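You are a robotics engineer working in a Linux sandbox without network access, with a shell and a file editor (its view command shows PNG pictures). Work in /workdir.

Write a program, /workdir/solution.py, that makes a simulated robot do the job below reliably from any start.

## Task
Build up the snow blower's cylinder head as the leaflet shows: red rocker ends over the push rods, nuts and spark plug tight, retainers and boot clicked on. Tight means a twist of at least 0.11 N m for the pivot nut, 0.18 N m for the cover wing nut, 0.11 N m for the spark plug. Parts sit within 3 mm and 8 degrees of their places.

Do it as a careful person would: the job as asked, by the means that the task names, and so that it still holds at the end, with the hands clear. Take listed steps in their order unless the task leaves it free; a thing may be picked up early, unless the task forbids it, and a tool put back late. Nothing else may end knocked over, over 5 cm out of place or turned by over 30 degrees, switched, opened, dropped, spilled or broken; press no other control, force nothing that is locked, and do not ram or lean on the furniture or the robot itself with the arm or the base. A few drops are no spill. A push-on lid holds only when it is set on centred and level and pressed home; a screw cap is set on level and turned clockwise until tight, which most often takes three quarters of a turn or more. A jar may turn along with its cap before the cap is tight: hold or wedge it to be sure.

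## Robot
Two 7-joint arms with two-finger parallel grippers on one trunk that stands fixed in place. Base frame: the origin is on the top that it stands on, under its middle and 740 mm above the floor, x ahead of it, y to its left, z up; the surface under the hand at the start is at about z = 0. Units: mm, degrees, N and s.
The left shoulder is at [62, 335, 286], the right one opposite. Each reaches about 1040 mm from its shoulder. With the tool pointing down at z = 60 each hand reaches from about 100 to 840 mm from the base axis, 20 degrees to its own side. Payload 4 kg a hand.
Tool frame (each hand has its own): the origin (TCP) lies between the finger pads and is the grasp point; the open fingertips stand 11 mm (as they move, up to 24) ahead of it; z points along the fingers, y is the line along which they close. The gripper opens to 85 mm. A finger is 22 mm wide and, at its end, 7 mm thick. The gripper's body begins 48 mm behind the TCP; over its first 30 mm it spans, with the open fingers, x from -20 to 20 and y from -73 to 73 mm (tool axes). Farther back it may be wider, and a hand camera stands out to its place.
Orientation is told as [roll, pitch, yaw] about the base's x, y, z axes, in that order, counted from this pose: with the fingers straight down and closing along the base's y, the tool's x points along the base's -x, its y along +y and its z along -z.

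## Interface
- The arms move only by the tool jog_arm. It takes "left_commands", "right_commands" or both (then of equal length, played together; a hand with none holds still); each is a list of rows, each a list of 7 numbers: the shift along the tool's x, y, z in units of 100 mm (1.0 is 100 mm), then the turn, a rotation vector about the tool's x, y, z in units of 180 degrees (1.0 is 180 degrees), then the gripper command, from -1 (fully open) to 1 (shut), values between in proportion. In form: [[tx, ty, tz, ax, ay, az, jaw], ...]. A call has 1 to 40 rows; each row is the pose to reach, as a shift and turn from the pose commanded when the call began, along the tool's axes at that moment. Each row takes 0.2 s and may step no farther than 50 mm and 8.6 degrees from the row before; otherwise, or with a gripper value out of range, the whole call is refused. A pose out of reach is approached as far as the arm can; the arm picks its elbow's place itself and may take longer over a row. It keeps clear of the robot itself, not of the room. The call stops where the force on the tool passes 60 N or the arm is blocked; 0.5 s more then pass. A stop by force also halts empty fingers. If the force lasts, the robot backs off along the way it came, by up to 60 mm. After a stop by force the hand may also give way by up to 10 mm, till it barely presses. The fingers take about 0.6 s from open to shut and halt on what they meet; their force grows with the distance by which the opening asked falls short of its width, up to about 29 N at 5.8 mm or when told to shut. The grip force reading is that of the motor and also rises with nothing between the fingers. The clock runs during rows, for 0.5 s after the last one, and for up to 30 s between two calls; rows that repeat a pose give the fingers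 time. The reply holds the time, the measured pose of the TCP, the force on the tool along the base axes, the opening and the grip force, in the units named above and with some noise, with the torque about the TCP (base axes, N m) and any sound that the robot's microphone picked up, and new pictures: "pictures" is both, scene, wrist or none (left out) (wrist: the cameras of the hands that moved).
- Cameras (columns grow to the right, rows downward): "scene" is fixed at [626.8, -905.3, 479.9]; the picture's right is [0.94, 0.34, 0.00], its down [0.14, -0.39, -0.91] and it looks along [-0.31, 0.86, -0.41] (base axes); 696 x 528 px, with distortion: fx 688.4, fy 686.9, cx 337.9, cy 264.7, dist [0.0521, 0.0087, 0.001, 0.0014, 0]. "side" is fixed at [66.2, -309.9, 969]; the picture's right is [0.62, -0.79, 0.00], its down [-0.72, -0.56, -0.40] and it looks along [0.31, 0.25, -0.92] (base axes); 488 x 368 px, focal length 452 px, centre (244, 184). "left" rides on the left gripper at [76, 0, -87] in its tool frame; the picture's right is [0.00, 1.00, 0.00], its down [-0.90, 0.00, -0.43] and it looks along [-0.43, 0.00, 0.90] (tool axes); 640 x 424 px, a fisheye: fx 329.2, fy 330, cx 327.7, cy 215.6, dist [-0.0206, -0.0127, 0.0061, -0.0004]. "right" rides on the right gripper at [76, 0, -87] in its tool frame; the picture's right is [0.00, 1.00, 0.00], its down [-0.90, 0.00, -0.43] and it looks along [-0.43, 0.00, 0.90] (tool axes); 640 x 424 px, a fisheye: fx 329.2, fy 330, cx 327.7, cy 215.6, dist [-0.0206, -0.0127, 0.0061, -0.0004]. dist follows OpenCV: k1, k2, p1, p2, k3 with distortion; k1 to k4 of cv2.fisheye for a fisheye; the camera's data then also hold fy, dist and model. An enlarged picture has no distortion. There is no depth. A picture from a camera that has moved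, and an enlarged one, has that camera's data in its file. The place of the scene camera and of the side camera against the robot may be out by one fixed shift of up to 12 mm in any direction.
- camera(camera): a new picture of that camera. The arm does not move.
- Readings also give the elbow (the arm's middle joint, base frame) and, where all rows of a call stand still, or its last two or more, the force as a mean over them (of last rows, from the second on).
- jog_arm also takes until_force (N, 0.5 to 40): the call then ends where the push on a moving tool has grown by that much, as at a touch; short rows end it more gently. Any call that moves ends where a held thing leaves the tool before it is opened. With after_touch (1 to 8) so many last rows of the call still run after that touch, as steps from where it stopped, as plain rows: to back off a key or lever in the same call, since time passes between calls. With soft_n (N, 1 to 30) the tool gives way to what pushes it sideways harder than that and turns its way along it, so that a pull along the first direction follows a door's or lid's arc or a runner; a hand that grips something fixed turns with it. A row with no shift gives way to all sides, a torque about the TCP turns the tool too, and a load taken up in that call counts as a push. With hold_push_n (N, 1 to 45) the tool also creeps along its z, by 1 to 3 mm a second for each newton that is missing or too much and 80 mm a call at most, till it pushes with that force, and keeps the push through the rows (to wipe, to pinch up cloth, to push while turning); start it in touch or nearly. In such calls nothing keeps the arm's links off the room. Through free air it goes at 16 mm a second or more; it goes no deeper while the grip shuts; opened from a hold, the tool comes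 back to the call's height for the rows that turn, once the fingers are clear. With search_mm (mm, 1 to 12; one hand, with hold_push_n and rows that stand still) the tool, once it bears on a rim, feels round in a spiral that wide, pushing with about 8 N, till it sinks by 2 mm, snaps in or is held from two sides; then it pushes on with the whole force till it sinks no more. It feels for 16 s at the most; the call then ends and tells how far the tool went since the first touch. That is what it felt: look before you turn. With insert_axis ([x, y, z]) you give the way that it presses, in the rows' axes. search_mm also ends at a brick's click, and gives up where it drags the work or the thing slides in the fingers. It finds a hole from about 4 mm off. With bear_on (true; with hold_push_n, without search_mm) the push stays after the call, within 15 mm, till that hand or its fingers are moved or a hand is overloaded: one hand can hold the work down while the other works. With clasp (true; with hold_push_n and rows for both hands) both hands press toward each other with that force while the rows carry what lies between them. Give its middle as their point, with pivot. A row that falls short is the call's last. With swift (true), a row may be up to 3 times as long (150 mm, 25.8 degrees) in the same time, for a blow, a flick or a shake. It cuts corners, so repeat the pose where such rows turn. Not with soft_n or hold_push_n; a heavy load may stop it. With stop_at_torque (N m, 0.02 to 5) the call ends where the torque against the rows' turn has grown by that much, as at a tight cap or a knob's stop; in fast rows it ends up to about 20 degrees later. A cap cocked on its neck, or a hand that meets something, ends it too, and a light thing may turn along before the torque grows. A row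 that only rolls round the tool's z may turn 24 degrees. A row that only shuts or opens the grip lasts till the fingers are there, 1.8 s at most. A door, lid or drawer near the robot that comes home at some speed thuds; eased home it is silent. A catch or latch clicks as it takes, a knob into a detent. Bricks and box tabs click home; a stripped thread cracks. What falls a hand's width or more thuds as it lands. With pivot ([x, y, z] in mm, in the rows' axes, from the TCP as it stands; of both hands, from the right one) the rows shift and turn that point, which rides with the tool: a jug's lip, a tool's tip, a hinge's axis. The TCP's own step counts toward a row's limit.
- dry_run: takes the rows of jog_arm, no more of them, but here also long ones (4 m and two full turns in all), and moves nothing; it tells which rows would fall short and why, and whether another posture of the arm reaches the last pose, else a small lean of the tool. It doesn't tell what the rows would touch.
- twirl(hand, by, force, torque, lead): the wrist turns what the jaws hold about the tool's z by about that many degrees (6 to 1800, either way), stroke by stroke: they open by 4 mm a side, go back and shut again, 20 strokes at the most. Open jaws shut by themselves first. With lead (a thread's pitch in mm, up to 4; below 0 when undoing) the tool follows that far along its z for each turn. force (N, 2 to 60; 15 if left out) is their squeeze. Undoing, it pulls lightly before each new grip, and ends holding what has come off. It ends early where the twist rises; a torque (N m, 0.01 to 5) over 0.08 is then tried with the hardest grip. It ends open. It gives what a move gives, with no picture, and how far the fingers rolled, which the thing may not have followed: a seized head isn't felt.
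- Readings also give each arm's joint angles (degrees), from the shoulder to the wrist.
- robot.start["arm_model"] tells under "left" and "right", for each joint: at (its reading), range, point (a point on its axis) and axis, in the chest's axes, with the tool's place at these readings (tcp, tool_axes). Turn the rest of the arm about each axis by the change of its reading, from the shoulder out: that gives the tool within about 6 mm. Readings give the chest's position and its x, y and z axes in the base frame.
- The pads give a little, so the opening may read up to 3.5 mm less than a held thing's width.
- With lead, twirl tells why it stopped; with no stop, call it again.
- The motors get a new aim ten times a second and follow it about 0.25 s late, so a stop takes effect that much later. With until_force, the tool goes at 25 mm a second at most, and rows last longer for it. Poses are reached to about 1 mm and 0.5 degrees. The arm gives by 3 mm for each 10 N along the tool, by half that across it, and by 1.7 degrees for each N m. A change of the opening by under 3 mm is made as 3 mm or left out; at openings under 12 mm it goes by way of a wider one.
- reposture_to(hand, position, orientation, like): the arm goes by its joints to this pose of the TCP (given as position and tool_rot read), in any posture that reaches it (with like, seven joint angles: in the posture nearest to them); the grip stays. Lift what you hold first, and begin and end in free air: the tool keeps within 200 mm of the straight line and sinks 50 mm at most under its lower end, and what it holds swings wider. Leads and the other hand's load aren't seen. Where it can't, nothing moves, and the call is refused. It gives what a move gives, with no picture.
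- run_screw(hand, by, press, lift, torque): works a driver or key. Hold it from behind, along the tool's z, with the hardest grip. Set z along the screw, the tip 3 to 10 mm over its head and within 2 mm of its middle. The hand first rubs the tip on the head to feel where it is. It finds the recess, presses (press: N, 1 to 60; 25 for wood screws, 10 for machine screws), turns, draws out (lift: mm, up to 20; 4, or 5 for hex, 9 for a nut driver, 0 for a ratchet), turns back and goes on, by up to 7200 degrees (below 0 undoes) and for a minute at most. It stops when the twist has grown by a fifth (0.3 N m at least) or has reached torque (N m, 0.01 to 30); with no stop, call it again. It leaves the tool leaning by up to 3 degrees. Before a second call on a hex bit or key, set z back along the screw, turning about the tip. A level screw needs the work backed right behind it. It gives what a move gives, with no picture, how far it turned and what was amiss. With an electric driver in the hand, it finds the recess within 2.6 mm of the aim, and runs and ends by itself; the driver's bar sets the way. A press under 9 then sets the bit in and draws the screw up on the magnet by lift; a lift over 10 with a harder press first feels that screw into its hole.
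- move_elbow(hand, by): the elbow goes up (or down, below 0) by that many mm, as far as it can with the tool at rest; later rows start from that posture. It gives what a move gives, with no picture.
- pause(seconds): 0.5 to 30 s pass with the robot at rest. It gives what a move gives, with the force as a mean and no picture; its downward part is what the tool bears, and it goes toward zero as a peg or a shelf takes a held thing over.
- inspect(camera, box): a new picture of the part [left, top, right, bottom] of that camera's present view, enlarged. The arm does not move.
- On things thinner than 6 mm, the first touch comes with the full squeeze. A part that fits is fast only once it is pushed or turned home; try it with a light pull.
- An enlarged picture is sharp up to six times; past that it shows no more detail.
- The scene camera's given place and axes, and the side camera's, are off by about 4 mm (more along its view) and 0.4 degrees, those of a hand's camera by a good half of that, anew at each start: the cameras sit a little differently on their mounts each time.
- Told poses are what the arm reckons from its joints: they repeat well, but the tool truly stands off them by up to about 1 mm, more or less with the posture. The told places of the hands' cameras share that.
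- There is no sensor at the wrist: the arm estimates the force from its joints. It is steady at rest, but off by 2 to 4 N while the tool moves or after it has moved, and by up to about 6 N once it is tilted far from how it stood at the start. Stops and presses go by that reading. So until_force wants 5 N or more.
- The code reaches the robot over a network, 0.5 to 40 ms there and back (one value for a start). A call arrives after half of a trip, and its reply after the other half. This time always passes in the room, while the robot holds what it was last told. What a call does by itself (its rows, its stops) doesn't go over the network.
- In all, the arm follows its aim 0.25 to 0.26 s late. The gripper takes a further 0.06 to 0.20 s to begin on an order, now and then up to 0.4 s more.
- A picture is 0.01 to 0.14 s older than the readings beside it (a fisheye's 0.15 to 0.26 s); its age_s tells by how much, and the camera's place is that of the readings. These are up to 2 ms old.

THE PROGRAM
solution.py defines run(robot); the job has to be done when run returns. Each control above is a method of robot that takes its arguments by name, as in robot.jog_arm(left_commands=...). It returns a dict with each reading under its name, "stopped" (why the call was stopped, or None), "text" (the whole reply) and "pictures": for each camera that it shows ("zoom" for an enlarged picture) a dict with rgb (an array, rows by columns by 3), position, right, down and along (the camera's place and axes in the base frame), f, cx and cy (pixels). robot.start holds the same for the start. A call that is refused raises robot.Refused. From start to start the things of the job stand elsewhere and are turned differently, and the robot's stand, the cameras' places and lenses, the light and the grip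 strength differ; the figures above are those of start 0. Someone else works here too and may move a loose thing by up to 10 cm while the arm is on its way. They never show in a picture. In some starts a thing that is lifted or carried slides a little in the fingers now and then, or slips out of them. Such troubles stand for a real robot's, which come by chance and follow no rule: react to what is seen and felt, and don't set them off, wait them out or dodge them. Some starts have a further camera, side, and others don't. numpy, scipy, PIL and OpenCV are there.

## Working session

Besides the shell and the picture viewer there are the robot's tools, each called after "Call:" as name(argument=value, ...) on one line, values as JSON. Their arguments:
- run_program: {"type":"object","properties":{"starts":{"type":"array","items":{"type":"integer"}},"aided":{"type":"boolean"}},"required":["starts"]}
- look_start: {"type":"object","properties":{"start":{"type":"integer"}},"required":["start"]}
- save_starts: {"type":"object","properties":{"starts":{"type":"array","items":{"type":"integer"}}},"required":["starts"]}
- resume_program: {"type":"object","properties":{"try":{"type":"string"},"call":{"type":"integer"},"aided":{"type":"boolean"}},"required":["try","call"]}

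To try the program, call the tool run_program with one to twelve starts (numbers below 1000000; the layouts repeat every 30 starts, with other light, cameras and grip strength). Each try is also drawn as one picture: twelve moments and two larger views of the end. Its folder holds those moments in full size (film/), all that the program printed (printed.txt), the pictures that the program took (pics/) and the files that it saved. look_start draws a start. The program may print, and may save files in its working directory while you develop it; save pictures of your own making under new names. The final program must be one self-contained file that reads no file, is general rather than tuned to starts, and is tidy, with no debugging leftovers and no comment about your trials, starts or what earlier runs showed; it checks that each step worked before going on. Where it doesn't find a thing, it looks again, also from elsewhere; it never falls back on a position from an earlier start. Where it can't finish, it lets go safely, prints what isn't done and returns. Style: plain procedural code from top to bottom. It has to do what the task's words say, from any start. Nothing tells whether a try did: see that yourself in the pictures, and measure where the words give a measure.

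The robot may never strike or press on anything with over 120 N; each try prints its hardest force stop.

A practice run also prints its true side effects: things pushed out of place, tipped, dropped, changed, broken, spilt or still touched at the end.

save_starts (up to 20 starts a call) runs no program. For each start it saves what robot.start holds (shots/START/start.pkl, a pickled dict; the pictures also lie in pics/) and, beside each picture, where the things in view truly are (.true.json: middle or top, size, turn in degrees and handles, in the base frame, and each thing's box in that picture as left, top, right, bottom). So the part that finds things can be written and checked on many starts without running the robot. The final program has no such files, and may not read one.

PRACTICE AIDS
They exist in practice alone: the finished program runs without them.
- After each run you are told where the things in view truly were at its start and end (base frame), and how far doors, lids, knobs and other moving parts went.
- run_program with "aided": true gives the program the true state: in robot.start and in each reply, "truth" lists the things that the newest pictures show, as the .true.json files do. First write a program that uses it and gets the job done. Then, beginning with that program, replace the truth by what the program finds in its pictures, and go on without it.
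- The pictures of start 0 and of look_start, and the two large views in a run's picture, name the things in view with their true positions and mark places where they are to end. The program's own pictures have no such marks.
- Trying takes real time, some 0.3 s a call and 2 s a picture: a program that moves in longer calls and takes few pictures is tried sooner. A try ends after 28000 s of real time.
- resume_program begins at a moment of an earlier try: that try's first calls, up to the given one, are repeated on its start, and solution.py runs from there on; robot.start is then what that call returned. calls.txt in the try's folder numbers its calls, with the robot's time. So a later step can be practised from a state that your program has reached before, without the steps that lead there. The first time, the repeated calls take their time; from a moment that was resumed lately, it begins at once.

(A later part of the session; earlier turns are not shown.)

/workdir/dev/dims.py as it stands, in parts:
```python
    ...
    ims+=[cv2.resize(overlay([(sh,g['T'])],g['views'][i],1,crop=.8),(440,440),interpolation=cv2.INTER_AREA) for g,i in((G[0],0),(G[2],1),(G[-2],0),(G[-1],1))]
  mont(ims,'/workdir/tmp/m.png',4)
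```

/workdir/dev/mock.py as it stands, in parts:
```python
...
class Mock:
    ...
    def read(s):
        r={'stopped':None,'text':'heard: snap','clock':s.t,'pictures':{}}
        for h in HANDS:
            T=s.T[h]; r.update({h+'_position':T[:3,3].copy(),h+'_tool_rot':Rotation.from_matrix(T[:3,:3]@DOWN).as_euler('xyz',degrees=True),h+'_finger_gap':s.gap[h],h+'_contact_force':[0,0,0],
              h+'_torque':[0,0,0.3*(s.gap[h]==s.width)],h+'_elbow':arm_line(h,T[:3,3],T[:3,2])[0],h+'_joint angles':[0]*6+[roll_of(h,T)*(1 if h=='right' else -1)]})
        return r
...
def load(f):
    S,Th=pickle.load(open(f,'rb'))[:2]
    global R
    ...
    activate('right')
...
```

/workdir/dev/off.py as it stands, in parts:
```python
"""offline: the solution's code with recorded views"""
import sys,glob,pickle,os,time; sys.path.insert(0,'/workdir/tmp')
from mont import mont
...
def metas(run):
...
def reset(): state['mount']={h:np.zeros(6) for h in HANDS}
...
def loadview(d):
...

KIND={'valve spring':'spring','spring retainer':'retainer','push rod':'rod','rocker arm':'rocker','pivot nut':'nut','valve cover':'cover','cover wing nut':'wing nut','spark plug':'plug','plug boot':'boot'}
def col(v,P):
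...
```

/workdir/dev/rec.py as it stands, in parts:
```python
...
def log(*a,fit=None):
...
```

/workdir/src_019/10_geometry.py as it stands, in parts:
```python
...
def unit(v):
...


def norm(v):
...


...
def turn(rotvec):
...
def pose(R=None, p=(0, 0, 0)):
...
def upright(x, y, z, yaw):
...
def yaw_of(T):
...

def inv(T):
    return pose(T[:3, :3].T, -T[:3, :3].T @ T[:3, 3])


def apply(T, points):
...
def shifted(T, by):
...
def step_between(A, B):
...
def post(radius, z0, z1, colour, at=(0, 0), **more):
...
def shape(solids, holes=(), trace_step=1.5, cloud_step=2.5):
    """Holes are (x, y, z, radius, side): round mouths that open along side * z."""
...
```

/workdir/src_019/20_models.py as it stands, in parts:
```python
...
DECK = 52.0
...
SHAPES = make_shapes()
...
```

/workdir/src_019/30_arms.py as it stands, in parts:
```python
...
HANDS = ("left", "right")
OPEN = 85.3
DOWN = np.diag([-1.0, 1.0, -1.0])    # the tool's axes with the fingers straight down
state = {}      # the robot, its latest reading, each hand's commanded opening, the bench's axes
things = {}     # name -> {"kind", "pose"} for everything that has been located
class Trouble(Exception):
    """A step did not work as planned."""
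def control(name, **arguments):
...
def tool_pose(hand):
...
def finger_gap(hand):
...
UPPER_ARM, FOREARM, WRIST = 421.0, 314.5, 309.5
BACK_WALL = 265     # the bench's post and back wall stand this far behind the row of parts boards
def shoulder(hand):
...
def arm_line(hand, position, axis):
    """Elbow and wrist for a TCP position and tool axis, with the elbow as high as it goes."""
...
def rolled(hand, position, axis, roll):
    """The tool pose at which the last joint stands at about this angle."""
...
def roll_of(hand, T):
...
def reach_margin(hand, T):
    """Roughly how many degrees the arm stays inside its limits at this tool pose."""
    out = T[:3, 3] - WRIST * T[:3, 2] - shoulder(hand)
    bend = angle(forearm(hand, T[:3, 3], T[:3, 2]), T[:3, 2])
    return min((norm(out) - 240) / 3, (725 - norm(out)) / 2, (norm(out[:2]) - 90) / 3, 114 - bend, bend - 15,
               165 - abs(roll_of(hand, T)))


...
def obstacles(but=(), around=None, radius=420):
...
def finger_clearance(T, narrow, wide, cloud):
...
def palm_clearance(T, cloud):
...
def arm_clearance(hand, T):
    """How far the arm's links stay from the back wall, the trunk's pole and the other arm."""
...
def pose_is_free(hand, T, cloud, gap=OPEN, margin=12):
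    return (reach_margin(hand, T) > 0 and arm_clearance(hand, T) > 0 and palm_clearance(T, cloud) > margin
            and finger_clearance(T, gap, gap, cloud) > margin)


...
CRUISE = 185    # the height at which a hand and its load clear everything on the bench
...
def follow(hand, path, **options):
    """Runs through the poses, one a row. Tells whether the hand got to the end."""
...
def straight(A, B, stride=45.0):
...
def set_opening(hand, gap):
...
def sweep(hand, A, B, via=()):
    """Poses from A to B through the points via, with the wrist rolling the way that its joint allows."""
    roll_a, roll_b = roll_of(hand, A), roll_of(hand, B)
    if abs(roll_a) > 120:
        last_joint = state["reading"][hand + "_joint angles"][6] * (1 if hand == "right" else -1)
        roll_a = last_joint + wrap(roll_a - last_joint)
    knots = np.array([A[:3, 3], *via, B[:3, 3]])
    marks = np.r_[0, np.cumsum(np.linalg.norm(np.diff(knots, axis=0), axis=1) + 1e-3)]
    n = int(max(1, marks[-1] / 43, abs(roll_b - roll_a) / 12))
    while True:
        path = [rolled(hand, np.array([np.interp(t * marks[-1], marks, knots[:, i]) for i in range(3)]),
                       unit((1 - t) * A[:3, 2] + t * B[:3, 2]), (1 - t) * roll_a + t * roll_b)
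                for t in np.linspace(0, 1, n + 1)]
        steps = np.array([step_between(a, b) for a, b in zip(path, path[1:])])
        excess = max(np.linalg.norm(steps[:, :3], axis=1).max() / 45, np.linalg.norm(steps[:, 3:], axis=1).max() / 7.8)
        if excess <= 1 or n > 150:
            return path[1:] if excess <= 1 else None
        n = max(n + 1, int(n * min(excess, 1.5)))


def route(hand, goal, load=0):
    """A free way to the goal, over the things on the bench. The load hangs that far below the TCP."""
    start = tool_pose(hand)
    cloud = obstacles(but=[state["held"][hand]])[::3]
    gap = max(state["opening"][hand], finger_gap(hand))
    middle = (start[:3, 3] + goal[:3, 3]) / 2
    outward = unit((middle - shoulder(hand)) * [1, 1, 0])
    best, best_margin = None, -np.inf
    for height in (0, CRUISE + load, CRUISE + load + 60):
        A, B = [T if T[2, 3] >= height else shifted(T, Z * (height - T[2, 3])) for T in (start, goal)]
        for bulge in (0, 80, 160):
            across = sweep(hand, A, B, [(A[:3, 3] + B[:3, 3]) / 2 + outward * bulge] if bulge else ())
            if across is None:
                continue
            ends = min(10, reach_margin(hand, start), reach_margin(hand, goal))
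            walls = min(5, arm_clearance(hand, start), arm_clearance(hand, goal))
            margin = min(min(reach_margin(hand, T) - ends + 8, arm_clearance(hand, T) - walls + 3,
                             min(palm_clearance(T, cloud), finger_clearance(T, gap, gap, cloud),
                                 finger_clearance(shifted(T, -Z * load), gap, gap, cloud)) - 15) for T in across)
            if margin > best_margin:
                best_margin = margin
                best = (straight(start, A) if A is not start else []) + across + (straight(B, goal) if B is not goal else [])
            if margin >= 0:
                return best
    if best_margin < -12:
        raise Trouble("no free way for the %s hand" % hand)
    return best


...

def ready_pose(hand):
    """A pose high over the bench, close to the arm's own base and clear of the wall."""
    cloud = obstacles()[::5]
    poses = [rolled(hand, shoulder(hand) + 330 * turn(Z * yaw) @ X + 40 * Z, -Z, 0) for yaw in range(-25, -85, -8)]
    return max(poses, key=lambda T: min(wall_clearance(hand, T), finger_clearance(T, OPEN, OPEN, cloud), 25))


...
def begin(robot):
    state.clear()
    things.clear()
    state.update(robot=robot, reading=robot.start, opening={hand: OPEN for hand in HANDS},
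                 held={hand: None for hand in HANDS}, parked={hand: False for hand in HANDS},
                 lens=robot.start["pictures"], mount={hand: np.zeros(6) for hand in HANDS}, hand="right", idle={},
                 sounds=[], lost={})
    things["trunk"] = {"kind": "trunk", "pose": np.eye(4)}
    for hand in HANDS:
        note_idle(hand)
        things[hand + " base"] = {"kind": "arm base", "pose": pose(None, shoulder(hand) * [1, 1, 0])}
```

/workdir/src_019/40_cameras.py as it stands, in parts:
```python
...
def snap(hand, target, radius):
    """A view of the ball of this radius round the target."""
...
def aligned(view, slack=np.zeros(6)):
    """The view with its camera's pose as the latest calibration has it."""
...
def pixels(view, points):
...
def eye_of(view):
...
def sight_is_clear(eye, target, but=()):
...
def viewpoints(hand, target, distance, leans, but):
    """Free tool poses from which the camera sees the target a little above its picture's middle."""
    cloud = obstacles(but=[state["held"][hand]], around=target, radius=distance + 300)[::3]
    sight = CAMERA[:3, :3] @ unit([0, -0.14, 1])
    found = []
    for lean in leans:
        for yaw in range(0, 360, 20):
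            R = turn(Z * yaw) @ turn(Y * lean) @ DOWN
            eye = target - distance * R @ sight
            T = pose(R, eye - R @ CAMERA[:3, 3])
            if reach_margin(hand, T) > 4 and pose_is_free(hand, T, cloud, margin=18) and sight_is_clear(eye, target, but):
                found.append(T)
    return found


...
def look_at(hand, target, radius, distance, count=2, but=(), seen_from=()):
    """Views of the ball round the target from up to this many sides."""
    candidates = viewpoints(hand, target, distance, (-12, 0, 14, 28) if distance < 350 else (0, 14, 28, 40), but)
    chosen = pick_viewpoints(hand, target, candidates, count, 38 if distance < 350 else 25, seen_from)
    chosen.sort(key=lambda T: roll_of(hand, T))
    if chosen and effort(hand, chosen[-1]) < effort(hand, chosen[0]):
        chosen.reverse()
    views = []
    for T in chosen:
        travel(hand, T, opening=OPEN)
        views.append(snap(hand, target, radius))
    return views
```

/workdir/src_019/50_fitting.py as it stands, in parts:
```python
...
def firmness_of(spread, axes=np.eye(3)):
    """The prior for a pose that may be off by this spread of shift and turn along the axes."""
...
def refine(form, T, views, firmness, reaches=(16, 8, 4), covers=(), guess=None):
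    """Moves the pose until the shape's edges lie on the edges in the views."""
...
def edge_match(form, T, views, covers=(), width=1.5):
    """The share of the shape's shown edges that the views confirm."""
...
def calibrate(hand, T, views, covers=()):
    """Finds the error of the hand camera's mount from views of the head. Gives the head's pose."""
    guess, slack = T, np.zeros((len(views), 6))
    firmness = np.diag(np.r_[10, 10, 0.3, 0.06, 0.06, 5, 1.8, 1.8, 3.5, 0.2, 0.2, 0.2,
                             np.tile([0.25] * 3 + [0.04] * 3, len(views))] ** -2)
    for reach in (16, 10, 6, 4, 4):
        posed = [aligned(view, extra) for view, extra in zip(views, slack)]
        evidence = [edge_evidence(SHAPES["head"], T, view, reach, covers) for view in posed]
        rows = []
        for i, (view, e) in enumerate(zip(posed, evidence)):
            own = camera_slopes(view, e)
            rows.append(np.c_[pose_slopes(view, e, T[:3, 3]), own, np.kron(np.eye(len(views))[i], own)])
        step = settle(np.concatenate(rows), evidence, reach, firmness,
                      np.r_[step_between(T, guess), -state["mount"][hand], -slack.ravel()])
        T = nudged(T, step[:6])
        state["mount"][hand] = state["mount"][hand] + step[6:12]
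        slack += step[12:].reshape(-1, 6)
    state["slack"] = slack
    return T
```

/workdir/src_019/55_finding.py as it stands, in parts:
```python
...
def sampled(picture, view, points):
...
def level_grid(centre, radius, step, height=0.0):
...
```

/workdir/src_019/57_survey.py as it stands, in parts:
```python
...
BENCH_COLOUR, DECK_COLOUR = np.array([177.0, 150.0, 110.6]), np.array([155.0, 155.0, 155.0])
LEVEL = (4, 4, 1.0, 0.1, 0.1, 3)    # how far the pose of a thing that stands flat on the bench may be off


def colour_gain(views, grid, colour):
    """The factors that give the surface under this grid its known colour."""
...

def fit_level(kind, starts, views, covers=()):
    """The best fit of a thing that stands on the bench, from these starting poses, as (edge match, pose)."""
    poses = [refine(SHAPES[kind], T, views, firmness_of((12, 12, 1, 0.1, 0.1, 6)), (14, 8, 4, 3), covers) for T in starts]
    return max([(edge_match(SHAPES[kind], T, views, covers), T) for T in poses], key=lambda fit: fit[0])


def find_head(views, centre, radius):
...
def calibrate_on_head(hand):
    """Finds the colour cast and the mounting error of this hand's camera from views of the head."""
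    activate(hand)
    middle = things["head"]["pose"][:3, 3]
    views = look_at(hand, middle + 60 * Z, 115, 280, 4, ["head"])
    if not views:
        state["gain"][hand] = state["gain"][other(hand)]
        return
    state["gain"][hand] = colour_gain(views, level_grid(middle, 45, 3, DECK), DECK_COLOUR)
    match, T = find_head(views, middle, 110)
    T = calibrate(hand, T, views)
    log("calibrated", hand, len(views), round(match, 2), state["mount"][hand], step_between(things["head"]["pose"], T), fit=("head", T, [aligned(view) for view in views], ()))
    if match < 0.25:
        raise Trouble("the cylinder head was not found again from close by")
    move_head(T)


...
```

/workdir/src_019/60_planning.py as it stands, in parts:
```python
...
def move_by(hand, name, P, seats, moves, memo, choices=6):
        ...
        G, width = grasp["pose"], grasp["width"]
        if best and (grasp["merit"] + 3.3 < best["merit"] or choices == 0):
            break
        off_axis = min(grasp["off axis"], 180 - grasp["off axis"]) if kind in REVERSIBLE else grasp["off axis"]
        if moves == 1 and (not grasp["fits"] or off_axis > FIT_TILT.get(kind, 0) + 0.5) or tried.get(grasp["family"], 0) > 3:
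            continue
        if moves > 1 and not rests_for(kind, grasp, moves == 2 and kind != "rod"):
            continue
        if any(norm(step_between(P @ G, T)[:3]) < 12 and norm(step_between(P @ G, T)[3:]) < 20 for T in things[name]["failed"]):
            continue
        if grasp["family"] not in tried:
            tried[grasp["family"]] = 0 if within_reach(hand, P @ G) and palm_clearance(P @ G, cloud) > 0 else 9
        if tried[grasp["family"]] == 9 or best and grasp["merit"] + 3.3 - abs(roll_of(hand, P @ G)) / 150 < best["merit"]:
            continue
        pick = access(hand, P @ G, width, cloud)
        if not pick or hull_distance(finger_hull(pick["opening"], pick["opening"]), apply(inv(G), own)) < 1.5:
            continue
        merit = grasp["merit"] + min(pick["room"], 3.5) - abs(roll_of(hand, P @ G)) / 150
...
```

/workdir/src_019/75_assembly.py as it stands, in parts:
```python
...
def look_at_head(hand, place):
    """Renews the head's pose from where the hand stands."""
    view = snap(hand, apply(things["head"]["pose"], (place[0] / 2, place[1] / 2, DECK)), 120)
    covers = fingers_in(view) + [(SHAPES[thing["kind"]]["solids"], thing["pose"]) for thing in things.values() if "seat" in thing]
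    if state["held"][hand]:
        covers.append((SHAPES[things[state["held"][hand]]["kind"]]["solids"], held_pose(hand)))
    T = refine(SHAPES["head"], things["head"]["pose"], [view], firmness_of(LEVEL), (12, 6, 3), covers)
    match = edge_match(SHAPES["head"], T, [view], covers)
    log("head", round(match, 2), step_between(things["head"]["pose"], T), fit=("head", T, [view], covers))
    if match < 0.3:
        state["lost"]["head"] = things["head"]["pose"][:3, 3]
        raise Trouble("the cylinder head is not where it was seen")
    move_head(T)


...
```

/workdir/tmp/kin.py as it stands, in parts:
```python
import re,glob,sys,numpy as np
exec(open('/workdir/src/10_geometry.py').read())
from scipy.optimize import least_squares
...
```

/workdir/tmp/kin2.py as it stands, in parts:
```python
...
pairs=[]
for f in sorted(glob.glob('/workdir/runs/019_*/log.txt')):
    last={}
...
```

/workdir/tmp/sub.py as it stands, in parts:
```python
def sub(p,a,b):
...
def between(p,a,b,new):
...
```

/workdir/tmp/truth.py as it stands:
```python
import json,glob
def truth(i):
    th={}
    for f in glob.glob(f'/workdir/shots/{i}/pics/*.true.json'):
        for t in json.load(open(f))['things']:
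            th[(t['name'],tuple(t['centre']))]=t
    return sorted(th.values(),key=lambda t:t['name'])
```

```bash
cd /workdir/dev && cat > t_nut.py <<'E'
from off import *
sys.path.insert(0,'/workdir/tmp')
cal=pickle.load(open('cal.pkl','rb')); C={}
for i in(0,1): C.update(pickle.load(open('close%d.pkl'%i,'rb')))
cases=[]
for (r,n),(s,T,fs) in sorted(C.items()):
    if n.startswith('nut'):
        for h in HANDS: state['mount'][h]=cal[r,h][0]
        cases.append((r[-7:]+n,T,[loadview(f) for f in fs]))
for f in sorted(glob.glob('/workdir/runs/01[1-9]*/v*.pkl')):
    d=pickle.load(open(f,'rb'))
    if d.get('fit') and d['fit'][0]=='nut' and d['fit'][1][2,3]<40 and not any(d['held'].values()):
        state['mount']=d['mount']; cases.append((f[14:-4],d['fit'][1],[loadview(f[:-4])]))
def face(T,v,side):
    g=np.stack(np.meshgrid(*[np.arange(-9,9,.15)]*2),-1); P=apply(T,np.dstack([g,np.full(g.shape[:2],6.3*side)]))
    return sampled(v['rgb'],v,P)[:,:,::-1].copy()
ims=[]
for name,T,V in cases:
    for v in V:
        c=unit(eye_of(v)-T[:3,3])@T[:3,2]; side=np.sign(c); el=np.degrees(np.arcsin(abs(c)))
        if el<15: continue
        ring=shape([post(8.25,-6.3,6.3,'steel',traced=False)],[(0,0,6.3*side,4.25,side)])
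        per=v['f']/norm(T[:3,3]-eye_of(v))
        m=[edge_match(shape([post(8.25,-6.3,6.3,'steel',traced=False)],[(0,0,6.3*side,r,side)]),T,[v],(),max(1,.15*per)) for r in(4.15,4.35)]
        im=face(T,v,side); cv2.putText(im,'%d %.2f %.2f'%(el,*m),(1,10),0,.4,(0,255,0),1); ims.append(im)
print(len(ims))
while len(ims)%11: ims.append(ims[0]*0)
cv2.imwrite('/workdir/tmp/m.png',np.vstack([np.hstack(ims[i:i+11]) for i in range(0,len(ims),11)]))
E
python3 -W ignore t_nut.py
```

```text
72
```

View /workdir/tmp/m.png

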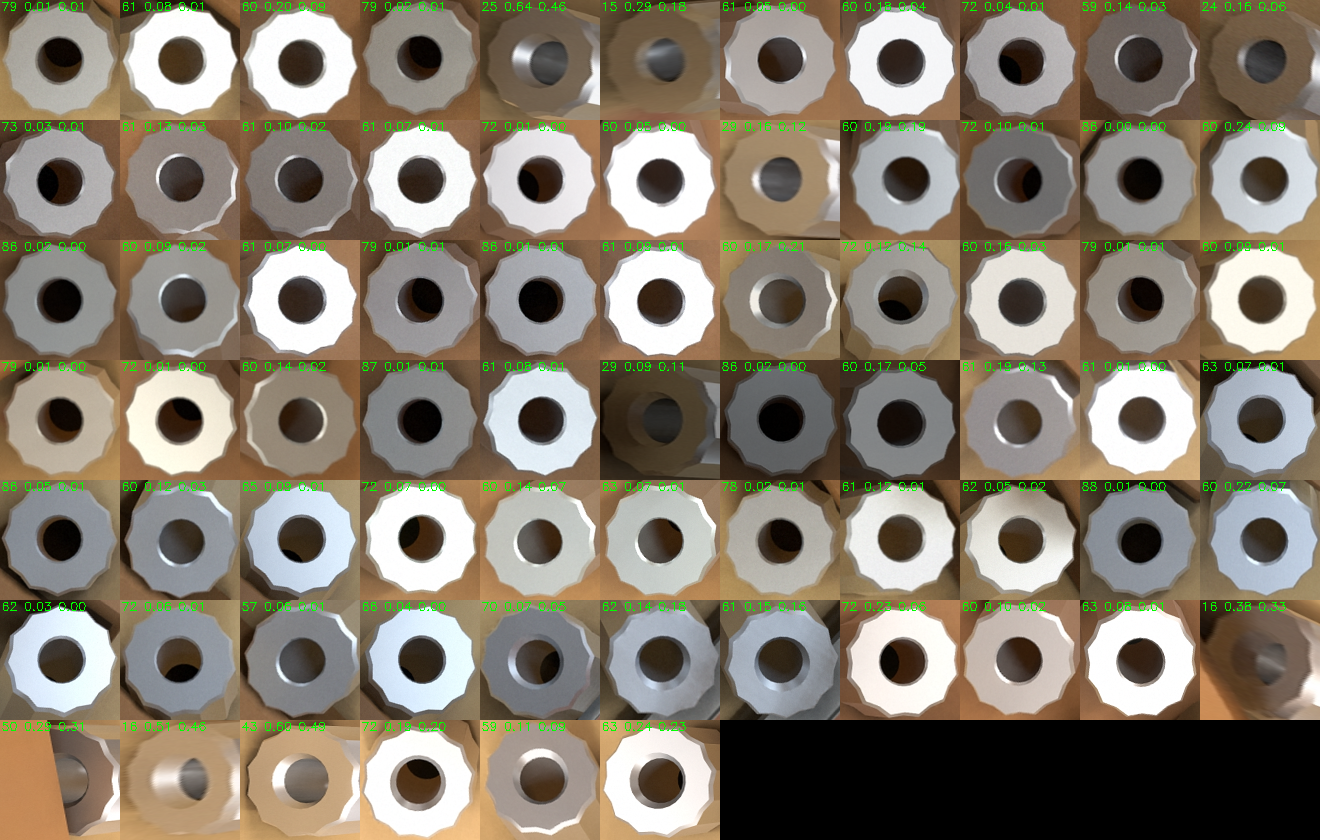

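```bash
cd /workdir/dev && python3 - <<'E'
s=open('t_nut.py').read()
s=s[:s.index("ims=[]")]+'''
def ring_contrast(T,view,side,r):
    a=np.radians(np.arange(0,360,7.5)); rays=np.c_[np.cos(a),np.sin(a),0*a]
    centres=level_grid((0,0),0.5,0.125,6.3*side)[:9,:9].reshape(-1,1,3)
    inner,outer=[sampled(view['smooth'],view,apply(T,centres+rays*rr)).mean(axis=2) for rr in(r-0.2,r+0.25)]
    return np.median(np.abs(np.log((inner+10)/(outer+10))),axis=1).max()
ims=[]
for name,T,V in cases:
    for v in V:
        c=unit(eye_of(v)-T[:3,3])@T[:3,2]; side=np.sign(c); el=np.degrees(np.arcsin(abs(c)))
        if el<15: continue
        m=[ring_contrast(T,v,side,r)*1000 for r in(4.4,5.8)]
        ims.append((m[0],el,m[1],face(T,v,side)))
ims.sort(key=lambda x:x[0]); out=[]
for m,el,n,im in ims: cv2.rectangle(im,(0,0),(120,13),(0,0,0),-1); cv2.putText(im,'%d: %d/%d'%(el,m,n),(1,11),0,.45,(0,255,0),1); out.append(im)
out=out[-33:]
cv2.imwrite('/workdir/tmp/m.png',np.vstack([np.hstack(out[i:i+11]) for i in range(0,len(out),11)]))
'''
open('t_nut.py','w').write(s)
E
python3 -W ignore t_nut.py
```

```text
(no output)
```

View /workdir/tmp/m.png

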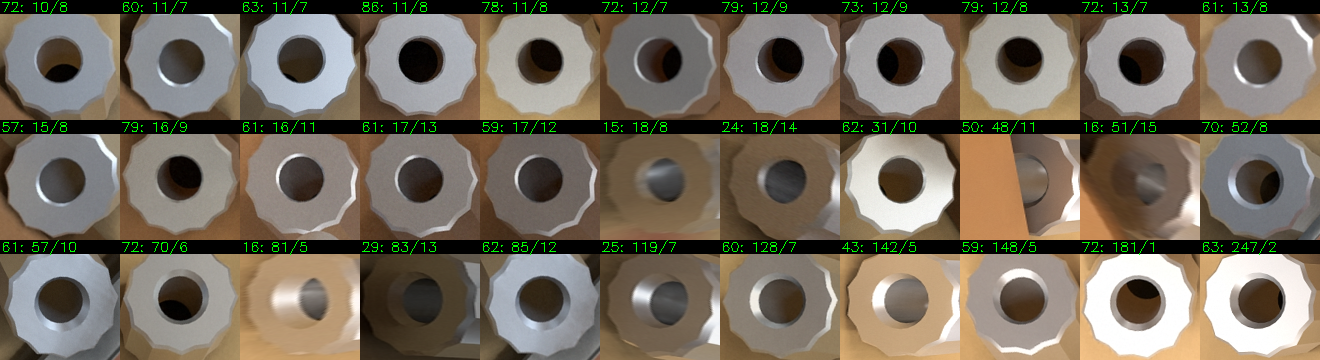

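```bash
cd /workdir/dev && cat > t_ret.py <<'E'
from off import *
from truth import truth
cal=pickle.load(open('cal.pkl','rb')); C={}
for i in(0,1): C.update(pickle.load(open('close%d.pkl'%i,'rb')))
ims=[]
for (r,n),(s,T,fs) in sorted(C.items()):
    if n.startswith('retainer') and r[-2:] in('t8','t0','t4','t5','t6'):
        for h in HANDS: state['mount'][h]=cal[r,h][0]
        tilt=[d for d in metas(r) if d['tag']=='calib'][0]['things'][n]['tilt']
        for f in fs:
            v=loadview(f); u=pixels(v,T[:3,3]); c=int(15*v['f']/norm(T[:3,3]-eye_of(v)))
            im=cv2.resize(cv2.getRectSubPix(v['rgb'][:,:,::-1].copy(),(2*c,2*c),tuple(u)),(250,250),interpolation=cv2.INTER_AREA); cv2.putText(im,'%s tilt %d'%(r[-2:],tilt),(2,14),0,.5,(0,255,0),1); ims.append(im)
cv2.imwrite('/workdir/tmp/m.png',np.vstack([np.hstack(ims[i:i+5]) for i in range(0,len(ims)//5*5,5)]))
E
python3 -W ignore t_ret.py
```

```text
(no output)
```

View /workdir/tmp/m.png

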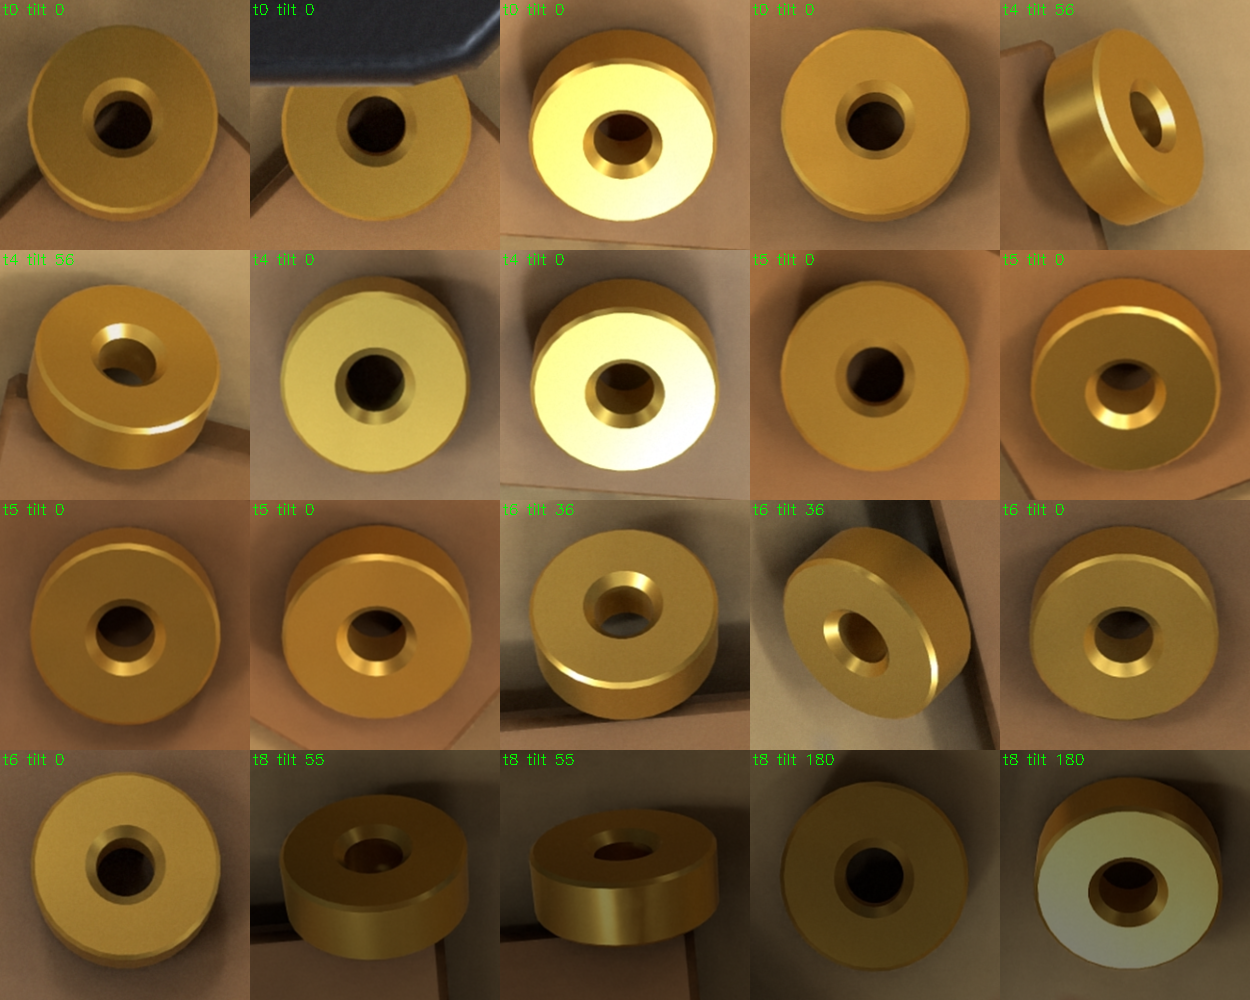

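```bash
cd /workdir && cat > tmp/ed.py <<'E'
import sys; sys.path.insert(0,'/workdir/tmp')
from sub import *
f='30_arms.py'
sub(f,'''    return min((norm(out) - 240) / 3, (725 - norm(out)) / 2, (norm(out[:2]) - 90) / 3, 114 - bend, bend - 15,
               165 - abs(roll_of(hand, T)))
''','''    return min((norm(out) - 240) / 3, (718 - norm(out)) / 2, (norm(out[:2]) - 90) / 3, 114 - bend, bend - 15,
               163 - abs(roll_of(hand, T)))


def joint_chain(hand, joints):
    """The tool's pose at these joint angles, and for each joint its axis and a point on it."""
    model = state["arm model"][hand]
    T, axes, points = pose(None, state["reading"]["chest position"]), [], []
    for joint, at, axis, point in zip(joints, model["at"], model["axis"], model["point"]):
        axes.append(T[:3, :3] @ axis)
        points.append(apply(T, point))
        R = turn(np.array(axis) * (joint - at))
        T = T @ pose(R, point - R @ point)
    return T @ pose(np.transpose(model["tool_axes"]), model["tcp"]), np.array(axes), np.array(points)


def first_strain(hand, path):
    """The row of the path at which the shoulder would wind up or the elbow stray to the wall, and whether it winds up.

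    The arm follows a path with the least motion of its joints, so its elbow drifts on the way.
    """
    joints = np.array(state["reading"][hand + "_joint angles"], float)
    here, axes, points = joint_chain(hand, joints)
    for row, T in enumerate(path):
        slopes = np.c_[np.radians(np.cross(axes, here[:3, 3] - points)), axes].T
        joints += np.linalg.pinv(slopes) @ step_between(here, T)
        here, axes, points = joint_chain(hand, joints)
        behind, planned = apply(inv(state["bench"]), [points[3], arm_line(hand, T[:3, 3], T[:3, 2])[0]])[:, 1]
        wound_up = max(abs(joints[0]), abs(joints[2])) > 150
        if wound_up or behind > max(BACK_WALL - 80, planned + 25):
            return row, wound_up
    return None, False
''')
between(f,'def route(hand','def ready_pose','''def crossing(hand, start, goal, load):
    """The freest way over the things on the bench, and its margin. The load hangs that far below the TCP."""
    cloud = obstacles(but=[state["held"][hand]])[::3]
    gap = max(state["opening"][hand], finger_gap(hand))
    outward = unit(((start[:3, 3] + goal[:3, 3]) / 2 - shoulder(hand)) * [1, 1, 0])
    ends = min(10, reach_margin(hand, start), reach_margin(hand, goal))
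    walls = min(5, arm_clearance(hand, start), arm_clearance(hand, goal))
    best, best_margin = [], -np.inf
    for height in (0, CRUISE + load, CRUISE + load + 60):
        A, B = [T if T[2, 3] >= height else shifted(T, Z * (height - T[2, 3])) for T in (start, goal)]
        for bulge in (0, 80, 160):
            across = sweep(hand, A, B, [(A[:3, 3] + B[:3, 3]) / 2 + outward * bulge] if bulge else ())
            margin = min([min(reach_margin(hand, T) - ends + 8, arm_clearance(hand, T) - walls + 3,
                              min(palm_clearance(T, cloud), finger_clearance(T, gap, gap, cloud),
                                  finger_clearance(shifted(T, -Z * load), gap, gap, cloud)) - 15) for T in across],
                         default=-np.inf)
            if margin > best_margin:
                best_margin = margin
                best = (straight(start, A) if A is not start else []) + across + (straight(B, goal) if B is not goal else [])
            if margin >= 0:
                return best, margin
    return best, best_margin


def route(hand, goal, load):
    """A free way to the goal, if need be by way of a place high in front of the arm."""
    start = tool_pose(hand)
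    path, margin = crossing(hand, start, goal, load)
    for yaw in range(-75, 76, 25) if margin < -4 else ():
        hub = rolled(hand, shoulder(hand) + 380 * turn(Z * yaw) @ X + 20 * Z, -Z, roll_of(hand, goal) / 2)
        if arm_clearance(hand, hub) > 0 and margin < -4:
            (there, first), (on, second) = crossing(hand, start, hub, load), crossing(hand, hub, goal, load)
            if min(first, second) > margin:
                path, margin = there + on, min(first, second)
    if margin < -12:
        raise Trouble("there is no free way for the %s hand" % hand)
    return path


def raise_elbow(hand, tolerance):
    T = tool_pose(hand)
    lack = arm_line(hand, T[:3, 3], T[:3, 2])[0][2] - state["reading"][hand + "_elbow"][2]
    if lack > tolerance:
        control("move_elbow", hand=hand, by=float(max(lack, 0) + 5))


def unwind(hand, load):
    """Turns the shoulder's joints back toward their middles, at a pose where the tool hardly moves for it."""
    ready = ready_pose(hand)
    follow(hand, route(hand, ready, load))
    raise_elbow(hand, 5)
    out = ready[:3, 3] - shoulder(hand)
    heading = np.degrees(np.arctan2(out[1], out[0])) * (1 if hand == "right" else -1)
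    control("reposture_to", hand=hand, position=ready[:3, 3].tolist(), like=[float(heading), 3, 0, 100, 0, 77, 0],
            orientation=[0, 0, yaw_of(ready[:3, :3] @ DOWN)])


def travel(hand, goal, load=0, opening=None):
    """Takes the hand to the goal by a free way. The fingers narrow to the opening as it sets out, or widen at the goal."""
    path, unwound = route(hand, goal, load), False
    if opening is not None:
        state["opening"][hand] = min(opening, state["opening"][hand])
    for _ in range(4):
        row, wound_up = first_strain(hand, path)
        if wound_up and not unwound:
            unwind(hand, load)
            path, unwound = route(hand, goal, load), True
        elif row is not None and not wound_up:
            if not follow(hand, path[:row]):
                raise Trouble("the %s hand was stopped on its way" % hand)
            raise_elbow(hand, -5)
            path = path[row:]
        else:
            break
    if not follow(hand, path + [goal] * 2):
        raise Trouble("the %s hand was stopped on its way" % hand)
    raise_elbow(hand, 20)
    if opening is not None and opening > state["opening"][hand]:
        set_opening(hand, opening)


''')
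sub(f,"            return path[1:] if excess <= 1 else None","            return path[1:] if excess <= 1 else []")
sub(f,'''                 sounds=[], lost={})
''','''                 sounds=[], lost={}, shunned=[])
    state["arm model"] = robot.start["arm_model"]
''')
sub(f,'''    return (reach_margin(hand, T) > 0 and arm_clearance(hand, T) > 0 and palm_clearance(T, cloud) > margin
            and finger_clearance(T, gap, gap, cloud) > margin)
''','''    return (arm_clearance(hand, T) > 0 and palm_clearance(T, cloud) > margin
            and finger_clearance(T, gap, gap, cloud) > margin)


def among(T, poses, shift, twist):
    return any(norm(T[:3, 3] - A[:3, 3]) < shift and norm(step_between(T, A)[3:]) < twist for A in poses)
''')
f='40_cameras.py'
sub(f,'''            if reach_margin(hand, T) > 4 and pose_is_free(hand, T, cloud, margin=18) and sight_is_clear(eye, target, but):
''','''            before_trunk = min(T[0, 3], T[0, 3] - WRIST * T[0, 2]) > 30
            if (before_trunk and reach_margin(hand, T) > 8 and pose_is_free(hand, T, cloud, margin=18)
                    and sight_is_clear(eye, target, but) and not among(T, state["shunned"], 40, 25)):
''')
sub(f,'''        travel(hand, T, opening=OPEN)
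        views.append(snap(hand, target, radius))
''','''        try:
            travel(hand, T, opening=OPEN)
            views.append(snap(hand, target, radius))
        except Trouble as error:
            log("SHUNNED", error, T[:3, 3])
            state["shunned"].append(T)
''')
f='60_planning.py'
sub(f,'''        if any(norm(step_between(P @ G, T)[:3]) < 12 and norm(step_between(P @ G, T)[3:]) < 20 for T in things[name]["failed"]):
''','''        if among(P @ G, things[name]["failed"], 12, 20):
''')
# anchor everything that stands on the bench at z = 0
f='57_survey.py'
sub(f,'''LEVEL = (4, 4, 1.0, 0.1, 0.1, 3)    # how far the pose of a thing that stands flat on the bench may be off
''','')
sub(f,'''def fit_level(kind, starts, views, covers=()):
    """The best fit of a thing that stands on the bench, from these starting poses, as (edge match, pose)."""
    poses = [refine(SHAPES[kind], T, views, firmness_of((12, 12, 1, 0.1, 0.1, 6)), (14, 8, 4, 3), covers) for T in starts]
''','''def fit_level(kind, starts, views, covers=(), reaches=(14, 8, 4, 3)):
    """The best fit of a thing that stands on the bench, from these starting poses, as (edge match, pose)."""
    poses = [levelled(refine(SHAPES[kind], T, views, firmness_of((12, 12, 0.03, 0.01, 0.01, 6)), reaches, covers))
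             for T in starts]
''')
sub('10_geometry.py','''def inv(T):''','''def levelled(T):
    return upright(T[0, 3], T[1, 3], 0, yaw_of(T))


def inv(T):''')
sub('50_fitting.py','np.r_[10, 10, 0.3, 0.06, 0.06, 5,','np.r_[10, 10, 0.1, 0.03, 0.03, 5,')
sub('50_fitting.py','''    state["slack"] = slack
    return T''','''    return levelled(T)''')
f='75_assembly.py'
sub(f,'''    T = refine(SHAPES["head"], things["head"]["pose"], [view], firmness_of(LEVEL), (12, 6, 3), covers)
    match = edge_match(SHAPES["head"], T, [view], covers)
''','''    match, T = fit_level("head", [things["head"]["pose"]], [view], covers, (12, 6, 3))
''')
E
python3 tmp/ed.py && grep -n "pose_is_free\|slack" src/*.py dev/t_*.py | head; grep -h "^calibrated" runs/019_*/log.txt
```

```text
src/30_arms.py:191:def pose_is_free(hand, T, cloud, gap=OPEN, margin=12):
src/40_cameras.py:42:def aligned(view, slack=np.zeros(6)):
src/40_cameras.py:44:    return {**view, "pose": view["tool"] @ mount(view["hand"]) @ nudged(np.eye(4), slack)}
src/40_cameras.py:76:            if (before_trunk and reach_margin(hand, T) > 8 and pose_is_free(hand, T, cloud, margin=18)
src/50_fitting.py:99:    guess, slack = T, np.zeros((len(views), 6))
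src/50_fitting.py:103:        posed = [aligned(view, extra) for view, extra in zip(views, slack)]
src/50_fitting.py:110:                      np.r_[step_between(T, guess), -state["mount"][hand], -slack.ravel()])
src/50_fitting.py:113:        slack += step[12:].reshape(-1, 6)
calibrated left 4 0.47 [ 2.04  0.6  -0.06  0.03  0.15  0.03] [-0.41 -1.77 -1.48  0.07 -0.05  0.06]
calibrated right 4 0.38 [-0.02  0.55  4.53  0.11  0.19  0.11] [ 0.33 -0.73 -2.11 -0.08 -0.03 -0.  ]
calibrated left 4 0.42 [ 0.36  0.09  4.27 -0.04  0.22 -0.05] [-0.49 -5.12 -4.37  0.05  0.08  0.25]
calibrated right 4 0.3 [ 2.24 -1.11 10.39  0.32  0.19  0.06] [ 0.5  -0.7  -4.57 -0.12 -0.09 -0.21]
calibrated left 4 0.42 [-2.35  0.5  -1.55  0.29 -0.18  0.1 ] [ 2.87  0.21 -0.33  0.1  -0.03 -0.11]
calibrated right 4 0.57 [ 0.68  0.47 -1.2   0.09 -0.05  0.07] [-1.16 -0.52  2.9  -0.09  0.09 -0.07]
calibrated left 4 0.49 [ 0.83  0.44 -0.68  0.15  0.04 -0.  ] [ 0.28 -0.23  2.3   0.16 -0.09  0.31]
calibrated right 4 0.52 [-0.11  0.21 -1.86  0.03  0.07  0.02] [-0.09  0.06  0.17 -0.08  0.05 -0.29]
calibrated left 4 0.46 [-2.02  0.02 -1.04  0.03  0.11 -0.15] [ 1.88 -2.66  4.33 -0.11  0.14  0.39]
calibrated right 4 0.36 [ 1.8   0.53 -1.86  0.12  0.11  0.02] [ 0.26  0.21 -3.75  0.14 -0.11 -0.2 ]
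calibrated left 4 0.48 [-1.49  1.73  0.12  0.08  0.06  0.08] [ 2.63  0.03 -0.89 -0.02 -0.03 -0.39]
calibrated right 4 0.45 [ 0.11 -0.44 -2.22  0.09 -0.04  0.22] [-0.15  0.03  2.88  0.01 -0.02  0.09]
calibrated left 4 0.31 [2.53 0.65 6.67 0.15 0.16 0.01] [ 6.32 -0.81 -3.27  0.14 -0.34 -0.34]
calibrated right 4 0.32 [ 1.57  0.4  -3.56  0.22  0.11  0.28] [-0.8  -0.6   6.57 -0.2   0.17  0.15]
calibrated left 4 0.46 [ 2.22  0.13  2.44  0.04 -0.08 -0.11] [-1.18 -4.62 -1.65 -0.12 -0.06 -0.11]
calibrated right 4 0.4 [-0.57  0.66  5.62  0.1   0.24  0.2 ] [-0.24  0.01 -2.12  0.09  0.02  0.05]
calibrated left 4 0.39 [ 0.25 -0.47 -2.72  0.17  0.31  0.02] [ 2.54  1.22  1.38  0.31  0.06 -0.09]
calibrated right 4 0.51 [ 0.94  0.75 -1.06  0.16 -0.14  0.04] [-1.46 -1.21 -0.17 -0.15  0.12 -0.03]
calibrated left 4 0.39 [ 1.55  2.03  2.81  0.18  0.14 -0.02] [ 1.52 -2.67 -1.44  0.05  0.02 -0.2 ]
calibrated right 4 0.45 [ 2.21 -0.34  0.63  0.03 -0.06  0.22] [ 0.47 -0.6   1.56 -0.05 -0.04 -0.16]
calibrated left 4 0.46 [-1.75  0.24 -0.88  0.04 -0.01  0.08] [-0.22 -1.79 -4.9   0.06 -0.1  -0.03]
calibrated right 4 0.46 [-0.66  1.16  2.29  0.2   0.1   0.1 ] [-0.97  0.34  4.05  0.02  0.22  0.04]
```

```bash
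cd /workdir/dev && cat > t_cal.py <<'E'
from off import *
from truth import truth
for r in sorted(glob.glob('/workdir/runs/019_*'))[int(sys.argv[1])::2]:
    M=metas(r)[:14]; tr=[t for t in truth(int(r.split('start')[1])) if t['name']=='cylinder head'][0]; line=r[-7:]
    for h in HANDS:
        D=[d for d in M if d['hand']==h and d.get('fit') and d['fit'][0]=='head' and d['tag']==''][:4]
        if not D: continue
        reset(); things.clear(); things.update(D[0]['things']); V=[loadview(d) for d in D]; mid=things['head']['pose'][:3,3]*(1,1,0)
        state['gain']={h:colour_gain(V,level_grid(mid,45,3,DECK),DECK_COLOUR)}
        m,T=find_head(V,mid,110); T=calibrate(h,T,V); m2=edge_match(SHAPES['head'],T,[aligned(v) for v in V])
        line+=' | %s %.2f %.2f %s err %s'%(h[0],m,m2,state['mount'][h],(T[:2,3]-tr['centre'][:2]).round(1))
    print(line,flush=True)
E
(python3 -W ignore t_cal.py 0 > ../tmp/a0.txt & python3 -W ignore t_cal.py 1 > ../tmp/a1.txt; wait); cat ../tmp/a0.txt ../tmp/a1.txt
```

```text
_start0 | l 0.45 0.65 [1.87 0.3  0.58 0.05 0.2  0.04] err [-0.4  0.5] | r 0.37 0.61 [0.27 1.23 3.41 0.11 0.11 0.23] err [-0.1 -0.2]
start13
start17 | l 0.49 0.57 [ 0.62  0.63 -1.07  0.15  0.1  -0.01] err [0.2 0. ] | r 0.52 0.63 [-0.12  0.36 -2.13  0.02  0.07  0.02] err [0.2 0.2]
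start21 | l 0.47 0.67 [-1.49  2.35 -0.82  0.08  0.06  0.08] err [-0.1  0.1] | r 0.41 0.65 [ 0.09 -1.3  -0.78  0.08 -0.05  0.23] err [-0.3  0.3]
start28 | l 0.43 0.66 [ 1.75 -0.26  3.69  0.09  0.   -0.16] err [ 0.1 -0.1] | r 0.39 0.64 [-0.58  1.16  5.07  0.11  0.24  0.21] err [-0.2 -0. ]
_start8 | l 0.37 0.67 [ 1.86  2.69  1.65  0.18  0.04 -0.  ] err [0.7 0.8] | r 0.44 0.65 [ 2.12 -0.63  0.72 -0.02 -0.04  0.23] err [0.9 0.4]
_start1 | l 0.41 0.67 [ 0.73 -0.16  4.76 -0.03  0.13 -0.03] err [ 0.1 -0.1] | r 0.27 0.67 [2.23 1.33 7.25 0.33 0.19 0.06] err [ 0.5 -0.5]
start16 | l 0.39 0.61 [-2.4   1.35 -2.04  0.41 -0.18  0.15] err [1.5 0.3] | r 0.47 0.69 [ 0.78 -0.78  0.66  0.1  -0.07  0.11] err [0.5 0. ]
start18 | l 0.40 0.66 [-2.06 -1.73  1.69  0.    0.09 -0.07] err [ 0.5 -0. ] | r 0.36 0.69 [ 1.8   0.83 -2.27  0.12  0.11  0.02] err [0.6 0.4]
start25 | l 0.34 0.46 [ 2.21  3.37  2.71  0.12  0.08 -0.04] err [-0.7  0.7] | r 0.32 0.60 [ 1.66 -0.4  -2.1   0.23  0.07  0.29] err [-0.5  0.2]
_start5 | l 0.40 0.65 [ 0.7  -1.   -1.7   0.19  0.21  0.06] err [-0.4  0.4] | r 0.48 0.56 [ 0.68  0.2  -0.15  0.16 -0.07 -0.08] err [-1.5 -0.4]
_start9 | l 0.41 0.53 [-2.05  1.4  -2.54  0.08  0.05  0.07] err [ 0.5 -0.4] | r 0.41 0.60 [-0.74  0.02  3.91  0.19  0.13  0.06] err [-0.3  0.1]
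```

```bash
cd /workdir/dev && cat > t_cal2.py <<'E'
from off import *
from truth import truth
for s,h in((25,'left'),(9,'left'),(5,'right'),(17,'left'),(1,'right'))[int(sys.argv[1])::2]:
    r='/workdir/runs/019_start%d'%s; M=metas(r)[:14]; tr=[t for t in truth(s) if t['name']=='cylinder head'][0]
    D=[d for d in M if d['hand']==h and d.get('fit') and d['fit'][0]=='head' and d['tag']==''][:4]
    reset(); things.clear(); things.update(D[0]['things']); V=[loadview(d) for d in D]; mid=things['head']['pose'][:3,3]*(1,1,0)
    state['gain']={h:colour_gain(V,level_grid(mid,45,3,DECK),DECK_COLOUR)}
    m,T0=find_head(V,mid,110)
    for z in(0,-4,4):
        state['mount'][h]=np.array([0,0,z,0,0,0.]); T=T0
        for k in range(2):
            T=calibrate(h,T,V); print(s,h,z,k,state['mount'][h],(T[:2,3]-tr['centre'][:2]).round(1),np.round([edge_match(SHAPES['head'],T,[aligned(v)]) for v in V],2),flush=True)
E
(python3 -W ignore t_cal2.py 0 > ../tmp/a0.txt & python3 -W ignore t_cal2.py 1 > ../tmp/a1.txt; wait); cat ../tmp/a0.txt ../tmp/a1.txt
```

```text
25 left 0 0 [ 2.21  3.37  2.71  0.12  0.08 -0.04] [-0.7  0.7] [0.47 0.41 0.43 0.54]
25 left 0 1 [ 2.64  3.42  2.81  0.11  0.13 -0.01] [-0.1  0.2] [0.69 0.68 0.59 0.55]
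25 left -4 0 [1.2  3.25 2.4  0.12 0.06 0.  ] [-1.5  0.2] [0.41 0.3  0.27 0.28]
25 left -4 1 [ 2.63  3.42  2.81  0.11  0.13 -0.01] [-0.1  0.2] [0.69 0.68 0.59 0.55]
25 left 4 0 [ 2.58  3.38  2.8   0.1   0.14 -0.  ] [-0.1  0.3] [0.68 0.68 0.59 0.55]
25 left 4 1 [ 2.64  3.42  2.81  0.11  0.13 -0.01] [-0.1  0.2] [0.69 0.68 0.59 0.55]
5 right 0 0 [ 0.68  0.2  -0.15  0.16 -0.07 -0.08] [-1.5 -0.4] [0.56 0.5  0.61 0.58]
5 right 0 1 [ 0.68  0.2  -0.15  0.16 -0.07 -0.08] [-1.5 -0.4] [0.56 0.5  0.61 0.58]
5 right -4 0 [ 0.68  0.2  -0.15  0.16 -0.07 -0.08] [-1.5 -0.4] [0.56 0.5  0.61 0.58]
5 right -4 1 [ 0.68  0.2  -0.15  0.16 -0.07 -0.08] [-1.5 -0.4] [0.56 0.5  0.61 0.58]
5 right 4 0 [ 0.68  0.2  -0.15  0.16 -0.07 -0.08] [-1.5 -0.4] [0.56 0.5  0.61 0.58]
5 right 4 1 [ 0.68  0.2  -0.15  0.16 -0.07 -0.08] [-1.5 -0.4] [0.56 0.5  0.61 0.58]
1 right 0 0 [2.23 1.33 7.25 0.33 0.19 0.06] [ 0.5 -0.5] [0.7  0.61 0.61 0.73]
1 right 0 1 [2.24 1.33 7.25 0.33 0.19 0.06] [ 0.5 -0.5] [0.7  0.61 0.61 0.73]
1 right -4 0 [2.23 1.33 7.25 0.33 0.19 0.06] [ 0.5 -0.5] [0.7  0.61 0.61 0.73]
1 right -4 1 [2.24 1.33 7.25 0.33 0.19 0.06] [ 0.5 -0.5] [0.7  0.61 0.61 0.73]
1 right 4 0 [2.23 1.33 7.25 0.33 0.19 0.06] [ 0.5 -0.5] [0.7  0.61 0.61 0.73]
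1 right 4 1 [2.24 1.33 7.25 0.33 0.19 0.06] [ 0.5 -0.5] [0.7  0.61 0.61 0.73]
9 left 0 0 [-2.05  1.4  -2.54  0.08  0.05  0.07] [ 0.5 -0.4] [0.45 0.56 0.6  0.52]
9 left 0 1 [-2.05  1.4  -2.54  0.08  0.05  0.07] [ 0.5 -0.4] [0.45 0.56 0.6  0.52]
9 left -4 0 [-2.04  1.4  -2.54  0.08  0.05  0.07] [ 0.5 -0.4] [0.45 0.56 0.6  0.52]
9 left -4 1 [-2.05  1.4  -2.54  0.08  0.05  0.07] [ 0.5 -0.4] [0.45 0.56 0.6  0.52]
9 left 4 0 [-2.05  1.4  -2.54  0.08  0.05  0.07] [ 0.5 -0.4] [0.45 0.56 0.6  0.52]
9 left 4 1 [-2.05  1.39 -2.54  0.08  0.05  0.07] [ 0.5 -0.4] [0.45 0.56 0.6  0.52]
17 left 0 0 [ 0.62  0.63 -1.07  0.15  0.1  -0.01] [0.2 0. ] [0.62 0.61 0.5  0.56]
17 left 0 1 [ 0.62  0.63 -1.07  0.15  0.1  -0.01] [0.2 0. ] [0.62 0.61 0.5  0.56]
17 left -4 0 [ 0.62  0.63 -1.07  0.15  0.09 -0.01] [0.2 0. ] [0.62 0.61 0.5  0.56]
17 left -4 1 [ 0.62  0.63 -1.07  0.15  0.09 -0.01] [0.2 0. ] [0.62 0.61 0.5  0.56]
17 left 4 0 [ 0.62  0.63 -1.07  0.15  0.09 -0.01] [0.2 0. ] [0.62 0.61 0.5  0.56]
17 left 4 1 [ 0.62  0.63 -1.07  0.15  0.09 -0.01] [0.2 0. ] [0.62 0.61 0.5  0.56]
```

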